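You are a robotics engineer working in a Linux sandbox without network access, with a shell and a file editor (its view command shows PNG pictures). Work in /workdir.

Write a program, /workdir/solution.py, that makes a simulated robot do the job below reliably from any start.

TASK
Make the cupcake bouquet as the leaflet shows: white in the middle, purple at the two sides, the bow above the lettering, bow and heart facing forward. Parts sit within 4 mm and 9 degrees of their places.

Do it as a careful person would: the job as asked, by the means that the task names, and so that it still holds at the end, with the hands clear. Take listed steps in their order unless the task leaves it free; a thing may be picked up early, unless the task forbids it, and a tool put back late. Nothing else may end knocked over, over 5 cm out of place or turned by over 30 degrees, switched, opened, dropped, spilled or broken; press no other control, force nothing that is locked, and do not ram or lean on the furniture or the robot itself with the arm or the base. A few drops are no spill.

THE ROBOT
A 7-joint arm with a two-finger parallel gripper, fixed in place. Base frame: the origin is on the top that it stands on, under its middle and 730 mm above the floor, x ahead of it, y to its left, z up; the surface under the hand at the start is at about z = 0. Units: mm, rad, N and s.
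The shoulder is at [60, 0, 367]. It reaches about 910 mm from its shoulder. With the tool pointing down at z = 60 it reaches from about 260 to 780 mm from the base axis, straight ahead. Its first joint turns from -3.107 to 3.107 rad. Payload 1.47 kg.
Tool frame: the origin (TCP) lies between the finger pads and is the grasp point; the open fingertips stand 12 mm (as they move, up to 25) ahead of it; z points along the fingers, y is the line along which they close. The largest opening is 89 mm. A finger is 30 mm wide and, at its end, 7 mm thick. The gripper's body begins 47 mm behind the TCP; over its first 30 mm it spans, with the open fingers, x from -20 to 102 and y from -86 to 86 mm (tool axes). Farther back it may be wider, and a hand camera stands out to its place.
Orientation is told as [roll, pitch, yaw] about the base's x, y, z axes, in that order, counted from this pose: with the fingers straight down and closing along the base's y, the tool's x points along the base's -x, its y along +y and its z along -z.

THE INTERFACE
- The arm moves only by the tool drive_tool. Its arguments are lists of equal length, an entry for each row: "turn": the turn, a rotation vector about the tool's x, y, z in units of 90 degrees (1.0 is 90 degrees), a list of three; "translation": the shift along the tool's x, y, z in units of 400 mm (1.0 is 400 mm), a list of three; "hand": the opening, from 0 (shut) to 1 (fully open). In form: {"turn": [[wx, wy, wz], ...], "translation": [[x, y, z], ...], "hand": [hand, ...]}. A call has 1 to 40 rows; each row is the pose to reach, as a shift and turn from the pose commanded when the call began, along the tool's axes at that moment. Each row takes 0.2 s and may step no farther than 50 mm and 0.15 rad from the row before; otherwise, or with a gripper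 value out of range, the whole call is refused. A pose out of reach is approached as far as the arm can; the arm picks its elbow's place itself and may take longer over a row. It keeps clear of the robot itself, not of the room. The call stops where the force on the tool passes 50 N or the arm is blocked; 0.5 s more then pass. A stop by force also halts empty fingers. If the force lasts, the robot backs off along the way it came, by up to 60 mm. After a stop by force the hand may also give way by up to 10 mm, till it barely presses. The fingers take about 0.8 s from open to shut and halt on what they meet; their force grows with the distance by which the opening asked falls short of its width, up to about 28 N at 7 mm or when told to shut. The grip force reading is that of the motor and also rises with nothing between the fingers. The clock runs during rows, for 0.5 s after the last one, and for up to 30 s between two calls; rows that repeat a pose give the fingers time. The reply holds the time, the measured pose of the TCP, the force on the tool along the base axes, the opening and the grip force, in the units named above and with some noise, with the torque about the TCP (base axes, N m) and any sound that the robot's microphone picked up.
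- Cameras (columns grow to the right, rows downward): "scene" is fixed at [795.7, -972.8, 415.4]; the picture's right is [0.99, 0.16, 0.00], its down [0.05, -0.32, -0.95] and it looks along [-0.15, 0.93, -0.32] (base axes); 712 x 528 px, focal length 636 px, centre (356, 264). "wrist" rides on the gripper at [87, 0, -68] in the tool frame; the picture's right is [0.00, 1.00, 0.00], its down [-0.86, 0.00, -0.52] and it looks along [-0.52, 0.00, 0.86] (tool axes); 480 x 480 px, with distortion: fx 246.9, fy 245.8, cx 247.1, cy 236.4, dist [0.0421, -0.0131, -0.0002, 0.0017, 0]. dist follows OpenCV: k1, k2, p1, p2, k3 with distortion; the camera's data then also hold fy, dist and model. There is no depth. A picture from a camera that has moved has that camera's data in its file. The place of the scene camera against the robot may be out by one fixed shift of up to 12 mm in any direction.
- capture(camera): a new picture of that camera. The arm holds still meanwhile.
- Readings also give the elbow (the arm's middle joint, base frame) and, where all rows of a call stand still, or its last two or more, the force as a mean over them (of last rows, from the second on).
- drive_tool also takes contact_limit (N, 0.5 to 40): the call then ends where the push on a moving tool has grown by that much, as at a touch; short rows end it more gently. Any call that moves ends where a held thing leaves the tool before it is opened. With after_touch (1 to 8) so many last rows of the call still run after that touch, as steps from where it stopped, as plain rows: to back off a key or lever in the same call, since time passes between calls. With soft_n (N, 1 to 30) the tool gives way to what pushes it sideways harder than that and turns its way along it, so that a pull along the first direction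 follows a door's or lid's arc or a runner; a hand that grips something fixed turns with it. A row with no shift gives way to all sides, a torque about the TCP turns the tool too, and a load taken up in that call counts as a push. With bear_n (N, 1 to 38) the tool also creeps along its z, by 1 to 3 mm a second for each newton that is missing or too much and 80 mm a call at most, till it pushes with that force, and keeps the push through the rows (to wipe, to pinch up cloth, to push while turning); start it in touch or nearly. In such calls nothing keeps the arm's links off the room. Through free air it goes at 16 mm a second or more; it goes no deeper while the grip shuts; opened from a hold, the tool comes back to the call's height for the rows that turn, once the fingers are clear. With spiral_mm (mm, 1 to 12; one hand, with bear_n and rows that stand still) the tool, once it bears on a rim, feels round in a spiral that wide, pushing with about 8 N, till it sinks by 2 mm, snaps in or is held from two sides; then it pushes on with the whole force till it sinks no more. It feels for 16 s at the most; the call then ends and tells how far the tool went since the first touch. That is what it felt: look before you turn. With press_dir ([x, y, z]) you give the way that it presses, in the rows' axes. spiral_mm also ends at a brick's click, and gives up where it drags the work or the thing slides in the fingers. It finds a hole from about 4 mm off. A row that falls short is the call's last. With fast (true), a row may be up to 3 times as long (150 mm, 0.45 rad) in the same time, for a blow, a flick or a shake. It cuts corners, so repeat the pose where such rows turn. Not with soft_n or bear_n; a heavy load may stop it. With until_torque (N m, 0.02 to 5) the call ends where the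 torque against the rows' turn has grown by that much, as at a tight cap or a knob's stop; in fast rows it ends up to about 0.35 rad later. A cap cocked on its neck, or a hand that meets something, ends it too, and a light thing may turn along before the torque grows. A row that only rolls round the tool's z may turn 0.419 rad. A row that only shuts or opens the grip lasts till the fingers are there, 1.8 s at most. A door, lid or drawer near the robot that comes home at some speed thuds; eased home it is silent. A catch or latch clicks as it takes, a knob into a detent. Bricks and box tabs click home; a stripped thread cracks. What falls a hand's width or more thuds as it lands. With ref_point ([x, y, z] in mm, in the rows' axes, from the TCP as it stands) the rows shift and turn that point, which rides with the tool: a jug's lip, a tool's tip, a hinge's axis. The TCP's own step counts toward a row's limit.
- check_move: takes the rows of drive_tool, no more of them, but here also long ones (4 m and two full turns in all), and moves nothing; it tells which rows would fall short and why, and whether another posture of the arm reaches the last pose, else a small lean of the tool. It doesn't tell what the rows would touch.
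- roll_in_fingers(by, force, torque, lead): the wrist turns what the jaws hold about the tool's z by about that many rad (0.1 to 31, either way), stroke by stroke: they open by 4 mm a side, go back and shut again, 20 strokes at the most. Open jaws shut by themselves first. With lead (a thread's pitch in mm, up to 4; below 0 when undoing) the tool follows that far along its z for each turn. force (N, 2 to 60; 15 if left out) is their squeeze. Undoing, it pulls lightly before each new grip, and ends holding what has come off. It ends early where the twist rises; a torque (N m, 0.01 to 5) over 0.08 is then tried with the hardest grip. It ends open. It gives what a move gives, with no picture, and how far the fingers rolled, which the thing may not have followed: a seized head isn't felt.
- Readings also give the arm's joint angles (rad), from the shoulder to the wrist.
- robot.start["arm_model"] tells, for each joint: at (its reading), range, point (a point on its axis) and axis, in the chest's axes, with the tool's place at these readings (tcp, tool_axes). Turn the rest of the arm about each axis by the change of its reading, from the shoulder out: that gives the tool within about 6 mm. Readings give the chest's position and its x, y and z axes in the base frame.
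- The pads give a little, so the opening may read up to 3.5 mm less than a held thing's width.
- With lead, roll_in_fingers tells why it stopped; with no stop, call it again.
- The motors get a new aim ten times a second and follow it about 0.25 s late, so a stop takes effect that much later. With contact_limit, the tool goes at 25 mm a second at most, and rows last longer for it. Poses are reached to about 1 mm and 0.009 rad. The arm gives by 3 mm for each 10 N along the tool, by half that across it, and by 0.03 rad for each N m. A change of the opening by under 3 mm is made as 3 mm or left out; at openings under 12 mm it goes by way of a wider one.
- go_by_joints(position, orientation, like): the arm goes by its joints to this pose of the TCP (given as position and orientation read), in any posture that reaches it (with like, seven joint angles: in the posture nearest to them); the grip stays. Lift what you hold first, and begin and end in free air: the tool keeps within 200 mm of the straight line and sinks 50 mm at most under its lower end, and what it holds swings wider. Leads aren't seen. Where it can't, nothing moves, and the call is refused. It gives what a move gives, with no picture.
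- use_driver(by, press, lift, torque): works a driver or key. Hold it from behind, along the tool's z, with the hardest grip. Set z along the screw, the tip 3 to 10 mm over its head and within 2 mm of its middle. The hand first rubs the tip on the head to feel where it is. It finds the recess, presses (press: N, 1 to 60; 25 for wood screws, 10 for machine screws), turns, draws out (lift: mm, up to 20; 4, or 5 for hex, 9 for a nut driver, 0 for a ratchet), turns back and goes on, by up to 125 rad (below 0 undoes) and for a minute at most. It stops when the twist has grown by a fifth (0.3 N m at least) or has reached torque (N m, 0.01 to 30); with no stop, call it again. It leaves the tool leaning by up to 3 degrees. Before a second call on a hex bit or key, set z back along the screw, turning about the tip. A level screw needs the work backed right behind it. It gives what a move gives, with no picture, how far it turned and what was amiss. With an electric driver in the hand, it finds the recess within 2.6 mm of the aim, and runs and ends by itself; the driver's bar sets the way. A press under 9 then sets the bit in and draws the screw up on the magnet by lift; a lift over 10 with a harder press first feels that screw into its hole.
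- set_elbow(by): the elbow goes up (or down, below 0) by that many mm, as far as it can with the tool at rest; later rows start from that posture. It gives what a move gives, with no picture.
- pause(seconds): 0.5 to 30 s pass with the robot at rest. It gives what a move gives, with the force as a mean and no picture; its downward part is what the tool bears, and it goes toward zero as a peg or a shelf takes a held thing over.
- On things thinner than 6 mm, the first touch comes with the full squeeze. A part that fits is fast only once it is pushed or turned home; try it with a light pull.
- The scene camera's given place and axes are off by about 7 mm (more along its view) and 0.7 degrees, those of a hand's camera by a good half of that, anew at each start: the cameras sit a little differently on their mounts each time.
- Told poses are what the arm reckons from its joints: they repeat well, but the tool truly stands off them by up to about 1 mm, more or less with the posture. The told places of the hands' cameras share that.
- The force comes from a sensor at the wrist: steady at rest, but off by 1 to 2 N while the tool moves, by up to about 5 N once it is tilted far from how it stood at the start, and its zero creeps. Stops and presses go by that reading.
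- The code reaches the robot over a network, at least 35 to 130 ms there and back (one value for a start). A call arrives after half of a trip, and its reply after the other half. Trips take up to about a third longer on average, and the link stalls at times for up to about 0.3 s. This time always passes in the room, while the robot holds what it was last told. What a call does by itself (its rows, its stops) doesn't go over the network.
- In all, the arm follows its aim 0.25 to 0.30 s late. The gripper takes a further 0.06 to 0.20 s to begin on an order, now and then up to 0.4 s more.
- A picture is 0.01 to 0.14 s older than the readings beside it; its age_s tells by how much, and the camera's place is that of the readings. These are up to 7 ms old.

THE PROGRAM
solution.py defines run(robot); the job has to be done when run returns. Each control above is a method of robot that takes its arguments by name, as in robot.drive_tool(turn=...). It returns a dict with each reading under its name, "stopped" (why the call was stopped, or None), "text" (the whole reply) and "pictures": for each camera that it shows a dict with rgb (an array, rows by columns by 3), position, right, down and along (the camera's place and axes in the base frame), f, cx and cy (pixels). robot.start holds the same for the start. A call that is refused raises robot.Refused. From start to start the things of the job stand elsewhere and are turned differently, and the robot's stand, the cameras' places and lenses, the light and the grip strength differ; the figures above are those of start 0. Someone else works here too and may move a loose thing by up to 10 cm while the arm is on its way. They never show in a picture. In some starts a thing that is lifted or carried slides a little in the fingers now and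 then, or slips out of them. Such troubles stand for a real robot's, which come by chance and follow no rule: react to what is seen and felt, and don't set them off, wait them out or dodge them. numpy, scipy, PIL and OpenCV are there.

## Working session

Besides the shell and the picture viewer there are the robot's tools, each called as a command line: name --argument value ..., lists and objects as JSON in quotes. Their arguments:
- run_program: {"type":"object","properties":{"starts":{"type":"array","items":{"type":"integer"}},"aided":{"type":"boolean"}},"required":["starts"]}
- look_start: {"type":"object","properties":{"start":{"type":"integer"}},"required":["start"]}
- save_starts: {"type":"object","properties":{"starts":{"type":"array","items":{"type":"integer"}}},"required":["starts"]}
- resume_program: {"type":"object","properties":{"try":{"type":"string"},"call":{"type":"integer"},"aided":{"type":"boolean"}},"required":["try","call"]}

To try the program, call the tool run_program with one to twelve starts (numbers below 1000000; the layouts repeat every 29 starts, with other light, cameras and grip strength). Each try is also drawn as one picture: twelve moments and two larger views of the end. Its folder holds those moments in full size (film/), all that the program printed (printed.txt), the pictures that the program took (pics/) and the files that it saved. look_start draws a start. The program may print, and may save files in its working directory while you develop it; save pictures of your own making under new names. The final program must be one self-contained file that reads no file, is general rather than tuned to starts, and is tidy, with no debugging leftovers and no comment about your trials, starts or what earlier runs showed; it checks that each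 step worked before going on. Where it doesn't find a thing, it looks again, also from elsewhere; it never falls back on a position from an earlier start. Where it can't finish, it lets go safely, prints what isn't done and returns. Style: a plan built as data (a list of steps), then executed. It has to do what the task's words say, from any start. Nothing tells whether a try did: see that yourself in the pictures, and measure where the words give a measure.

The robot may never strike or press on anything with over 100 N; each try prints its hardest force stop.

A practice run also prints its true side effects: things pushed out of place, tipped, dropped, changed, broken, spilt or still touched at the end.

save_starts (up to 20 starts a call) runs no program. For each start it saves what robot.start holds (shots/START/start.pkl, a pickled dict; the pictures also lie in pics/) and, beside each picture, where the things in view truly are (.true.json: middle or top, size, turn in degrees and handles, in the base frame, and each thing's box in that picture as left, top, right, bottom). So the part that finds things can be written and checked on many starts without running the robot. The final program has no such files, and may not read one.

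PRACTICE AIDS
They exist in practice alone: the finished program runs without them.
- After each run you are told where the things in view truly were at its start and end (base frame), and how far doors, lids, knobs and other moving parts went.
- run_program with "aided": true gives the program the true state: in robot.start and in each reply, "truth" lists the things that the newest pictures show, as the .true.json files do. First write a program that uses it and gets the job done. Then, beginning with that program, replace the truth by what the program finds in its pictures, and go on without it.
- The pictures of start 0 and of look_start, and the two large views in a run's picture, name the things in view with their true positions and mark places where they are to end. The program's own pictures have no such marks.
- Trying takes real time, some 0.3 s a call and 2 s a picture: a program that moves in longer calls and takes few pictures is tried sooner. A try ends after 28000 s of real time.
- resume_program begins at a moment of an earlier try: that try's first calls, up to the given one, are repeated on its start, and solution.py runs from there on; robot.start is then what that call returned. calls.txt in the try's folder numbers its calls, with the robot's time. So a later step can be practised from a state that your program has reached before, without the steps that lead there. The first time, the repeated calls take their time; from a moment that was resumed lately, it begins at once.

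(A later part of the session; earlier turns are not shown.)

```bash
cd /workdir && cat src/80_job.py
```

```text
# ---------------------------------------------------------------- doing the job

ATTEMPTS = 8
REGRIPS = 6, 100, 100  # the cost of setting a part down and taking it again, time after time
TOUCH = {kind: dict(contact_limit=3) if kind in CUPCAKES else dict(contact_limit=8, soft_n=1.8) for kind in HOLDS}

Choice = namedtuple('Choice', 'cost thing useful')


def camera_at(eye, sight, up):
    return pose(eye, axes_along(sight, np.cross(sight, up)))


def sweep(start, shift):
    """Camera poses that cover the table: along an inner ring and back along an outer one."""
    rings = [(480, 470, -26, np.linspace(-100, 80, 5)), (490, 550, 11, np.linspace(75, -105, 7))]
    cameras = []
    for radius, height, lean, azimuths in rings:
        for azimuth in azimuths[::-1] if start > 0 else azimuths:
            outward = about(2, (azimuth + shift) * DEG) @ X
            sight = outward * math.sin(lean * DEG) - Z * math.cos(lean * DEG)
            cameras.append(camera_at(SHOULDER * X + radius * outward + height * Z, sight, outward))
    return cameras


def stand(thing, views, others, reach):
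    """A part fitted as standing quite upright, with its score."""
    axes = axes_along(Z, thing.pose[:3, 0] + 1e-3 * X)
    start, spread = Thing(thing.kind, pose(thing.middle - thing.kind.middle, axes)), UPRIGHT.copy()
    if not on_pot(thing):
        low, high = FLOORS[thing.kind]
        start.pose[2, 3], spread[2] = np.clip(start.pose[2, 3], low, high), 0.15 + (high - low) / 6
    return best_fit([start], views, others, spread, reach)


def refit(thing, views, others):
    """A loose part as close views show it, with its score. Nearly upright is taken for quite upright."""
    fits = [best_fit([thing], views, others, LOOSE / 2, reach) for reach in (3, 6)]
    if thing.tilt < 25 * DEG:
        fits += [stand(thing, views, others, reach) for reach in (3, 6)]
    if max(score for _, score in fits) < SURE:
        fits.append(settle(thing.kind, thing.middle, views, others, lowest(thing) - 10 if on_pot(thing) else 0))
    seen, score = max(fits, key=lambda pair: pair[1])
    if seen.kind is CUP and seen.tilt > 25 * DEG:  # its bowl has the same outline either way up
        flipped = Thing(CUP, seen.pose @ pose(2 * CUP.middle, about(0, math.pi)))
        seen, score = best_fit([seen, flipped], views, others, LOOSE / 2, 3)
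    if seen.tilt < (6 if seen.kind is CUP or on_pot(seen) else 19) * DEG:
        seen, _ = stand(seen, views, others, 4)
    return seen, score


class Held:
    """A part in the fingers: its pose in the tool's frame, its shape as the pads squeeze it, and where it was."""

    def __init__(self, origin, view, hold, at, opening):
        self.origin, self.kind, self.hold, self.pose = origin, origin.kind, hold, at
        self.sighting = view, origin.pose
        self.squeeze = inv(at) @ np.diag([1, 1 if self.kind in PICKS else opening / hold.width, 1, 1]) @ at

    def thing(self, tool, seated=False):
        parts = [part.moved(self.squeeze) for part in (as_seated(self.kind) if seated else self.kind).parts]
        return Thing(Kind(self.kind.name, parts, self.kind.middle[2]), tool @ self.pose)

    def follow(self, view, seated):
        """Finds how a cup or cupcake has moved in the fingers, and gives the score of how it is then seen.

        An outline alone is easily misread, most of all along the line of sight, so it counts only if it differs
        plainly. The swirl on a cupcake tells more surely whether and how far it has moved.
        """
        def tried(shift, pitch, spread, reach):
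            guess = Thing(start.kind, frame @ pose(shift, about(1, pitch)) @ inv(frame) @ start.pose)
            return best_fit([guess], [view], [], spread, reach, frame)

        def merit(found):
            return found[1] - min(0.4 * apart(found[0].pose, start.pose)[1], 0.12)

        start = self.thing(view.tool, seated)
        frame = pose(start.middle, axes_along(start.middle - view.eye, view.tool[:3, 0]))
        front, (old_view, old_pose) = frame @ pose(-15 * Z), self.sighting
        shift = drift(old_view, old_pose @ inv(start.pose) @ front, view, front) if self.kind in CUPCAKES else None
        seen, score = steady = tried(0 * X, 0, (1, 0.4, 0.05, 0.005, 0.04, 0.005), 4)
        if shift is None:
            pitches = (0,) if score > 0.7 else (-0.9, -0.6, -0.3, -0.12, 0, 0.12, 0.3, 0.6, 0.9)
            slid = max((tried(across * X, pitch, (3, 0.4, 4, 0.005, 0.12 if pitch else 0.03, 0.005), 6)
                        for across in (-6, 0, 6) for pitch in pitches), key=merit)
            slid[0].pose = pose(-1.3 * frame[:3, 2]) @ slid[0].pose  # rounded edges make a part look farther off
            across, _, along = apply(inv(frame), slid[0].middle)
            way = math.hypot(across, (0.3 if seated else 0.6) * along, 15 * apart(slid[0].pose, start.pose)[1])
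            seen, score = slid if way > 3 and merit(slid) > 1.12 * merit(steady) else steady
            moved = score > FAINT and max(norm(seen.middle - start.middle), apart(seen.pose, start.pose)[0]) > 1
        elif moved := norm(shift * (1, 0, 0.35)) > 1.8:
            seen, score = max((tried(shift + 15 * math.sin(pitch) * X, pitch, (0.7, 0.4, 2, 0.005, 0.05, 0.005), 4)
                               for pitch in np.linspace(-0.3, 0.3, 7)), key=merit)
        print('   held', f'{score:.2f}', moved * (seen.middle - start.middle) @ view.tool[:3, :3], moved * untwist(seen.pose @ inv(start.pose))[3:] @ view.tool[:3, :3] / DEG, 'NOTE' if moved and norm(seen.middle - start.middle) > 2.5 * (shift is None) else '', file=_LOG)
        if moved:
            self.pose = inv(view.tool) @ seen.pose
        self.sighting = view, view.tool @ self.pose
        return score

    def gauge(self, view):
        """Finds how a pick has moved in the fingers, and tells whether it is now known where its stick ends.

        Its outline tells how it has slid or, if held by its edges, rolled; the stick's end tells how it has swivelled.
        """
        start = self.thing(view.tool)
        if self.hold is HOLDS[self.kind][0]:
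            frame = pose(start.middle, axes_along(start.middle - view.eye, view.tool[:3, 0]))
            moves, spread = pose(np.outer((0, -7, 7), X)), (4, 0.4, 1, 0.005, 0.005, 0.005)
        else:
            frame = start.pose @ pose(self.kind.middle)
            moves, spread = turn(1, np.array((0, -0.2, 0.2))), (1, 3, 3, 0.02, 0.1, 0.03)
        guesses = [Thing(self.kind, at) for at in frame @ moves @ inv(frame) @ start.pose]
        slid, score = best_fit(guesses, [view], [], spread, 6, frame)
        pivot = pose(slid.middle, view.tool[:3, :3])
        angles = np.linspace(-0.4, 0.4, 161)
        picks = [Thing(self.kind, at) for at in pivot @ turn(1, angles) @ inv(pivot) @ slid.pose]
        likelihood = np.where(np.abs(angles) < 0.04, 3, 1)  # mostly it has not swivelled
        swivelled = picks[np.argmax(likelihood * [stick_end(pick, view) for pick in picks])]
        end_shows = stick_end(swivelled, view) > 0.55
        seen = swivelled if end_shows else slid
        moved = score > FAINT and max(apart(seen.pose, start.pose)[0], norm(seen.middle - start.middle)) > 2.5
        print('   gauge', f'{score:.2f} {stick_end(swivelled, view):.2f}', (inv(start.pose) @ seen.pose)[:3, 3], apply(inv(start.pose), seen.middle) - self.kind.middle, 'NOTE' if moved else '', file=_LOG)
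        if moved:
            self.pose = inv(view.tool) @ seen.pose
        return end_shows or not moved

    def nudges(self):
        """Shifts, in the part's axes, with which to try its seat. A cupcake goes the way that its cup has pushed it."""
        first, across = self.pose, self.pose[1, :3]
        for x, y in NUDGES[:3] if self.kind in CUPCAKES else NUDGES:
            pushed = np.clip((first - self.pose)[0, 3], -4, 4) * (self.kind in CUPCAKES)
            yield ((pushed or x) * np.cross(across, Z) + y * across)[:2]

    def balls(self):
        return np.array([np.r_[apply(self.pose, z * Z), radius] for z, radius in BULK[self.kind]])


class Job:
    def __init__(self, robot):
        self.robot, self.arm, self.table = robot, Arm(robot), Table()
        self.mount = inv(self.arm.tool) @ camera_pose(robot.start['pictures']['wrist'])
        self.lens = self.held = self.lost = None
        self.sweep_shifts = itertools.cycle((0, 15, -12, 8, -6))  # in degrees: each sweep looks from elsewhere
        self.work, self.failed = None, []  # tool poses: the latest aim, and those that led to trouble
        self.pot_stayed = False  # it seemed to have moved during this step, but close views denied that

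    # looking

    def picture(self):
        return self.robot.capture(camera='wrist')['pictures']['wrist']

    def view(self, picture):
        view = View(picture, self.lens, self.arm.opening)
        return view.without([self.held.thing(view.tool)]) if self.held else view

    def look(self):
        return self.view(self.picture())

    def look_at_hand(self):
        return View(self.picture(), self.lens, self.arm.opening)

    def sweep_pictures(self):
        start, shift = bearing(self.arm.tool[:3, 3]), next(self.sweep_shifts)
        self.stand_back()
        pictures = []
        for posture in postures(np.array(sweep(start, shift)) @ inv(self.mount)):
            with contextlib.suppress(NoWay):
                self.go(posture)
                pictures.append(self.picture())
        return pictures

    def views_of(self, point, distance, slant, count):
        """Views of a point from several sides, each from the handiest pose that is clear."""
        views = []
        for side in around(count) + bearing(point) + math.pi:
            sights = [about(2, side + turned) @ about(1, math.pi - slant * share * DEG) @ Z
                      for turned in (0, -0.5, 0.5) for share in (1, 0.4, -0.4)]
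            tools = np.array([camera_at(point - sight * (distance + back), sight, about(2, side + math.pi + roll) @ X)
                              for back in (0, 50, 120) for sight in sights for roll in around(12)]) @ inv(self.mount)
            q = postures(tools)
            tools, q = tools[np.isfinite(q[:, 0])], q[np.isfinite(q[:, 0])]
            astray = norm((tools @ self.mount)[:, :3, 3] - point + sights[0] * distance, axis=1)
            cost = awkwardness(q) + astray / 40 + tools[:, :2, 0] @ sights[0][:2]
            cost[clearance(*robot_balls(q, self.hand()), self.table.things()) < 30] = np.inf
            if np.isfinite(cost).any():
                with contextlib.suppress(NoWay):
                    self.go(q[cost.argmin()])
                    views.append(self.look())
        return views

    def close_views(self, thing):
        return self.views_of(thing.middle, 190, 30, 3)

    def begin(self):
        """Finds everything on the table and calibrates the camera, on the fingers and then on the pot."""
        table = self.table
        self.arm.slide(pose(Z * max(400 - self.arm.tool[2, 3], 0)) @ self.arm.tool, pace=40)
        pictures = [self.robot.start['pictures']['wrist']] + self.sweep_pictures()
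        self.lens = lens_from_fingers(pictures, self.mount)
        views = [self.view(picture) for picture in pictures]
        table.update(views)
        if not table.pot:
            self.find_missing()
        views += self.inspect_pot()
        agreeing = [view for view in views
                    if view.shows(table.pot.middle) and table.pot_stands_at(table.pot.pose, [view])]
        table.pot = fit(table.pot, agreeing, table.around_pot(), FLAT, 6, calibrate=True)
        table.refine(table.loose + [table.rack], views)
        self.find_missing()

    def find_missing(self, near=None):
        """Looks again, first around a place and then over the whole table, until nothing is missing."""
        held = self.held.kind if self.held else None
        if not held and self.arm.opening < 50:
            self.stand_back()
            self.arm.grip(FULL_OPENING)  # shut fingers hide the middle of the picture
        if near is not None:
            self.table.update(self.views_of(np.r_[near[:2], 40], 380, 20, 3), held)
        for _ in range(2):
            if self.table.missing(held):
                self.table.update([self.view(picture) for picture in self.sweep_pictures()], held)

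    def inspect_pot(self):
        """Places the pot from close views, and gives those views."""
        table = self.table
        for _ in range(3):
            if not table.pot:
                break
            views = self.views_of(table.pot.middle + 25 * Z, 200 if table.done else 170, 24, 3)
            table.update_pot(views)
            table.update_pot(views[-1:])
            views = [view for view in views if not table.gone(table.pot, [view], table.things(but=table.pot))]
            pot = fit(Thing(table.bouquet(), table.pot.pose), views, table.around_pot(), FLAT, 5)
            if len(views) > 1 and all(table.pot_stands_at(pot.pose, [view]) for view in views):
                table.pot.pose = pot.pose
                return views
            if not views:
                self.find_missing(table.pot.middle)
        raise Trouble('the pot was not found')

    # moving

    def hand(self):
        """Balls that fill the hand and what it holds."""
        balls = hand_balls(self.arm.opening)
        return np.r_[balls, self.held.balls()] if self.held else balls

    def go(self, posture):
        for _ in range(4):
            if self.arm.travel(posture, self.hand(), self.table.things(), carrying=bool(self.held)):
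                return
            if not self.held:
                break
            self.measure_held()
        raise Trouble('the arm was stopped on its way')

    def go_to_work(self, hover, tool):
        """Goes to the posture from which a tool pose is reached."""
        self.work = tool
        self.go(hover)

    def stand_back(self):
        self.go(postures([neutral(bearing(self.arm.tool[:3, 3]))])[0])

    def withdraw(self, direction, distance):
        """Goes straight away, carrying on after stops that a sliding part causes."""
        goal = pose(direction * distance) @ self.arm.tool
        for _ in range(3):
            if self.arm.slide(goal, pace=12) < 5 or not self.arm.stopped:
                return

    # taking a part

    def choose(self, things, targets):
        """The thing that is easiest to bring to one of the target poses, with the grips that would do.

        Things close to the pot go first, before the bouquet grows over them.
        """
        def effort(choice):
            return choice.cost - 20 * (norm((choice.thing.middle - self.table.pot.middle)[:2]) < 160)

        obstacles = self.table.things(but=things[0] if on_pot(things[0]) else None)
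        useful = functools.cache(functools.partial(useful_grips, things[0].kind, targets, obstacles, self.failed))
        choices = [Choice(grip.cost, thing, useful) for thing in things if (grip := self.grip_for(thing, useful))]
        return min(choices, key=effort, default=Choice(np.inf, None, useful))
< truncated lines 288-342 >
...         raise Trouble(f'the {thing.kind.name} has shifted')
        if distance > 1.2 or angle > 1.5 * DEG:
            arm.slide(thing.pose @ grip.tool, pace=3, contact_limit=5)
        for opening in grip.hold.squeeze:
            arm.grip(opening)
        arm.await_steady_grip()
        if abs(arm.opening - grip.hold.width + 1) > 4 and thing.kind not in CUPCAKES:
            raise Trouble(f'the fingers missed the {thing.kind.name}')
        return view

    def take(self, thing, useful):
        arm = self.arm
        grip, views = self.approach(thing, useful)
        try:
            view = self.close_on(thing, grip, views)
        except Trouble:
            arm.grip(grip.opening)
            self.withdraw(-arm.tool[:3, 2], HOVER)
            raise
        self.table.forget(thing)
        if thing.kind in CUPCAKES:  # rounded edges make them look farther off
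            thing.pose = pose(1.3 * arm.tool[:3, 0] * (1, 1, 0)) @ thing.pose
        off_centre = (inv(arm.tool) @ thing.pose @ grip.tool)[:3, 3] * (1, 0, 1)
        self.held = Held(thing, view, grip.hold, pose(off_centre) @ inv(grip.tool), arm.opening)
        for stroke in lifts(thing, arm.tool, hand_balls(arm.opening), self.table.things()):
            print('   lift NOTE', stroke, file=_LOG) if stroke[:2].any() else 0
            self.withdraw(unit(stroke), norm(stroke))
        self.measure_held()

    def measure_held(self, seated=False):
        """Sees how the part sits in the fingers, and gives the view, in which it is then masked out.

        A pick is only felt to be there; it is gauged where nothing hides its stick.
        """
        arm, kind = self.arm, self.held.kind
        view = self.look_at_hand()
        score = 0 if kind in PICKS else self.held.follow(view, seated)
        seen = self.held.thing(view.tool)
        felt = arm.grip_force > 0.45 and (kind in CUPCAKES or arm.opening > arm.asked + 2)
        if not felt and (kind not in CUPCAKES or score < FAINT):
            self.held = None
            raise Lost(kind, seen.middle)
        return view.without([seen])

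    def gauge_pick(self):
        """Measures the held pick over the rack, against whose wood its stick shows, unless its head hides that."""
        pick = self.held.thing(np.eye(4))
        if self.table.rack and angle_between(pick.axis, self.mount[:3, 3] - pick.middle) > 30 * DEG:
            if self.hover_over(self.table.rack.pose @ pose(block((0, 35), (0, -15), [10]))) is not None:
                self.held.gauge(self.look_at_hand())

    def fetch(self, step):
        """Takes a part for a step. One that is hard to bring to its place is first set down in a handier way."""
        table, kind = self.table, step.kind
        for regrip in REGRIPS[1:] if kind in PICKS else REGRIPS:
            if not any(thing.kind is kind for thing in table.loose):
                self.find_missing()
            things = [thing for thing in table.loose if thing.kind is kind]
            things = [thing for thing in things if on_pot(thing)] or things
            if not things:
                raise Trouble(f'no {kind.name} was found')
            direct = self.choose(things, table.targets(step, things[0]))
            if direct.cost > regrip + 4 and self.set_aside(things, direct.useful, direct.cost - regrip):
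                continue
            if direct.thing:
                return self.take(direct.thing, direct.useful)
            for thing in things:
                self.sight(thing, self.close_views(thing))
                if kind in PICKS and abs(thing.axis[2]) < 0.4 and not on_pot(thing):
                    self.draw_in(thing)
            break
        raise Trouble(f'no {kind.name} can be gripped')

    def draw_in(self, pick):
        """Draws a fallen pick towards the robot, if there is room, with the fingertips pressed on its head."""
        arm, drag = self.arm, best_drag(pick, self.table.things(but=pick))
        if drag:
            arm.grip(DRAG_OPENING)
            self.go(drag.posture)
            if arm.slide(drag.tool, pace=4, contact_limit=3) < 12:
                arm.bear(-Z, bear_n=3)
                arm.bear(-Z, drag.stroke, bear_n=3)
            self.withdraw(Z, HOVER)
            self.table.forget(pick)
            raise Lost(pick.kind, pick.middle + drag.stroke)

    def set_aside(self, things, useful, budget):
        """Puts one of the things where a useful grip can take it, if that is worth it, and tells whether it did."""
        kind = things[0].kind
        for tilt in SET_DOWN[kind]:
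            rests = lying_poses(kind, self.table.free_spot(), tilt)
            rests = [at for at in rests if self.grip_for(Thing(kind, at), useful)] or rests
            choice = self.choose(things, rests)
            if choice.cost < budget:
                self.take(choice.thing, choice.useful)
                self.put_down(rests)
                return True
        return False

    # putting a part in its place

    def locate_seat(self, step, views):
        """Where a step's part has to go as these views see it, which cancels what the arm is off by just here."""
        table = self.table
        others = table.things(but=table.pot)
        pot = fit(table.pot, views, others, (1.5, 1.5, 0.5, 0.002, 0.002, 0.012), 5)
        print('   pot', round(evidence(Thing(table.bouquet(), pot.pose), views[-1:], table.around_pot()), 2), untwist(inv(table.pot.pose) @ pot.pose) / (1, 1, 1, DEG, DEG, DEG), file=_LOG)
        if not table.pot_stands_at(pot.pose, views[-1:]) or apart(pot.pose, table.pot.pose)[0] > 3:
            if not self.pot_stayed:
                raise Lost(POT, table.pot.middle)
            pot = table.pot
        if step.kind not in CUPCAKES:
            return pot.pose @ seat(step)
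        under = Step(1, CUP, step.socket)
        cup = fit(Thing(CUP, pot.pose @ seat(under)), views, table.things(but=under), (1, 1, 0.3, 0.01, 0.01, 0.01), 3)
        return cup.pose @ inv(seat(under)) @ seat(step)

    def hover_over(self, targets):
        """Carries the held part over the handiest of the targets, and gives the pose that it is to take, or None."""
        grip = inv(self.held.pose)
        for hover in (HOVER, HOVER - 15):
            ends, (costs,), (hovers,) = placings(self.held.kind, grip[None], self.held.hold.width, targets,
                                                 self.table.things(), self.failed, hover)
            if costs.min() < BACK_TO_FRONT:
                break
        costs += 0.15 * norm(hovers - self.arm.joints, axis=1)
        if not np.isfinite(costs).any():
            return None
        best = np.nanargmin(costs)
        self.go_to_work(hovers[best], ends[best] @ grip)
        return ends[best]

    def lower_into(self, step, target):
        """Lowers the held part into its place and tells whether it went in.

        A stem that lands on the socket's rim is let slide down the chamfer.
        """
        arm, axis = self.arm, target[:3, 2]

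        def height():
            return (arm.tool @ self.held.pose - target)[:3, 3] @ axis

        arm.slide(target @ inv(self.held.pose), pace=1.8, **TOUCH[step.kind])
        if step.kind not in CUPCAKES and height() > 12:
            self.measure_held()
            arm.bear(-axis, bear_n=5, soft_n=1.2)
            arm.slide(pose(-height() * axis) @ arm.tool, pace=1.8, **TOUCH[step.kind])
        self.measure_held(seated=True)
        if step.kind in PICKS:
            return height() < 12 and self.resists(self.table.seated(step))
        foot = arm.tool @ self.held.pose
        return height() < 3.5 and apart(foot, target)[0] < 7 and angle_between(foot[:3, 2], axis) < 10 * DEG

    def resists(self, seated):
        """Whether the held pick, raised clear of the pot, resists a light push by a pad, as it does in its socket."""
        arm, home = self.arm, self.arm.aim
        outward = home[:3, 1] * math.copysign(1, home[:2, 1] @ (seated.middle - self.table.pot.middle)[:2])
        raised = pose(7 * seated.axis) @ home
        arm.slide(raised)
        for push in (7 * outward, -7 * outward):  # the second is for where the arm cannot make the first
            fell_short = arm.slide(pose(push) @ raised, pace=0.6, contact_limit=2) > 2.5
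            resisted = fell_short and bool(arm.stopped)
            print('   tug', apart(arm.tool, raised)[0], bool(self.arm.stopped), '' if resisted else 'NOTE', file=_LOG)
            arm.slide(raised)
            if resisted or not fell_short:
                break
        if resisted:
            arm.slide(home, pace=1.8, contact_limit=8)
        return resisted

    def insert(self, step):
        """Puts the held part in its place, and tells whether it went in."""
        arm = self.arm
        end = self.hover_over(self.table.targets(step, self.held.origin))
        if end is None:
            self.put_down(None if step.kind in PICKS else [])
            raise Trouble(f'the {step.kind.name} needs another grip')
        spin, depth = inv(self.table.seated(step).pose) @ end, SEAT_DEPTH[step.kind]
        views = [self.measure_held()]
        if step.kind in PICKS and not self.held.gauge(self.look_at_hand()):
            return False
        target = self.locate_seat(step, views) @ spin
        top = arm.tool[:3, 3]
        try:
            for x, y in self.held.nudges():
                if arm.slide(target @ pose((x, y, depth + 12)) @ inv(self.held.pose), pace=5, contact_limit=3) > 5:
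                    break
                target = self.locate_seat(step, views + [self.measure_held()]) @ spin
                arm.slide(target @ pose((x, y, depth + 4)) @ inv(self.held.pose), pace=4, contact_limit=3)
                if self.lower_into(step, target @ pose((x, y, 0))):
                    self.release()
                    self.table.done.append(step)
                    return True
                self.withdraw(target[:3, 2], depth + 8 - (arm.tool @ self.held.pose - target)[:3, 3] @ target[:3, 2])
            return False
        finally:
            self.withdraw(target[:3, 2], (top - arm.tool[:3, 3]) @ target[:3, 2])

    def put_down(self, targets=None):
        """Puts the held part at one of the target poses or back where it stood; failing that, on a free spot."""
        kind, origin = self.held.kind, self.held.origin
        home = [origin.pose] if origin.tilt < 12 * DEG and not on_pot(origin) else []
        spots = [self.table.free_spot(reach) for reach in (520, 400, 640)]
        spare = [lying_poses(kind, spot, tilt) for tilt in SET_DOWN[kind] for spot in spots]
        for poses in filter(None, [home if targets is None else targets, *spare[:3], home, *spare[3:]]):
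            end = self.hover_over(poses)
            if end is not None:
                self.measure_held()
                return self.let_down(end @ inv(self.held.pose))
        raise Trouble(f'the {kind.name} cannot be set down')

    def let_down(self, goal):
        """Lowers the tool towards a pose until the held part touches, and leaves the part there."""
        self.arm.slide(goal, pace=2, **TOUCH[self.held.kind])
        self.table.loose.append(Thing(self.held.kind, self.arm.tool @ self.held.pose))
        self.release()
        self.withdraw(Z, HOVER)

    def release(self):
        self.arm.grip(self.held.hold.width + RELEASE)
        self.held = None

    # checking

    def sits_right(self, step, views):
        wanted = self.table.seated(step)
        seen, score = best_fit([wanted], views, self.table.things(but=step), LOOSE / 4, 5)
        print('   seat', step.kind.name, step.socket, len(views), f'score {score:.2f} tilt {angle_between(seen.axis, wanted.axis) / DEG:.1f} {apart(seen.pose, wanted.pose)[1] / DEG:.1f}', apply(inv(wanted.pose), seen.middle) - seen.kind.middle, '' if score > LIKELY and in_place(seen, wanted) else 'NOTE', file=_LOG)
        return score > LIKELY and in_place(seen, wanted)

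    def check_seat(self, step, views):
        """Makes sure that a step's part sits in its place; if further views deny it, the part is sought anew."""
        if not self.sits_right(step, views) and not self.sits_right(step, self.inspect_pot()):
            self.table.done.remove(step)
            raise Lost(step.kind, self.table.seated(step).middle)

    def review(self):
        views = self.inspect_pot()
        for step in [step for step in self.table.done if step.kind is not CUP]:
            self.check_seat(step, views)

    # working through the plan

    def recover(self):
        """Seeks what was last found to be gone."""
        lost, self.lost = self.lost, None
        self.pot_stayed = False
        if lost and lost.kind is POT:
            self.inspect_pot()
            self.pot_stayed = norm(self.table.pot.middle - lost.place) < 2
        elif lost:
            self.find_missing(lost.place)

    def attempt(self, step):
        if self.held and self.held.kind is not step.kind:
            self.put_down()
        if not self.held:
            self.fetch(step)
        if not self.insert(step):
            if step.kind in PICKS:
                self.gauge_pick()
            raise Trouble(f'the {step.kind.name} did not go in')
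        self.check_seat(step, [self.look()])

    def next_step(self, plan, failures):
        """Stage follows stage; a step that fails waits until the others of its stage have had their turn."""
        def urgency(step):
            return step.stage, bool(self.held) and self.held.kind is not step.kind, failures[step] // 2

        return min((step for step in plan if step not in self.table.done), key=urgency, default=None)

    def execute(self, plan):
        failures = Counter()
        while True:
            step = self.work = None
            try:
                self.recover()
                step = self.next_step(plan, failures)
                if not step:
                    return self.review()
                self.attempt(step)
            except Trouble as trouble:
                self.lost = trouble if isinstance(trouble, Lost) else None
                if self.work is not None:
                    self.failed.append((self.work, trouble.blame))
                failures[step] += 1
                if failures[step] == ATTEMPTS:
                    raise

    def finish(self):
        """Leaves the hand empty and clear of everything."""
        with contextlib.suppress(Trouble):
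            if self.held:
                self.put_down()
        if self.held:
            self.let_down(pose(-lowest(self.held.thing(self.arm.tool)) * Z) @ self.arm.tool)
        with contextlib.suppress(Trouble):
            self.stand_back()


def run(robot):
    job = Job(robot)
    try:
        job.begin()
        job.execute(PLAN)
    except (Trouble, robot.Refused) as trouble:
        left = [f'{step.kind.name} ({step.socket})' for step in PLAN if step not in job.table.done]
        print(f'Stopped because {trouble}. Not done: {", ".join(left) or "the last check"}.')
    job.finish()
```

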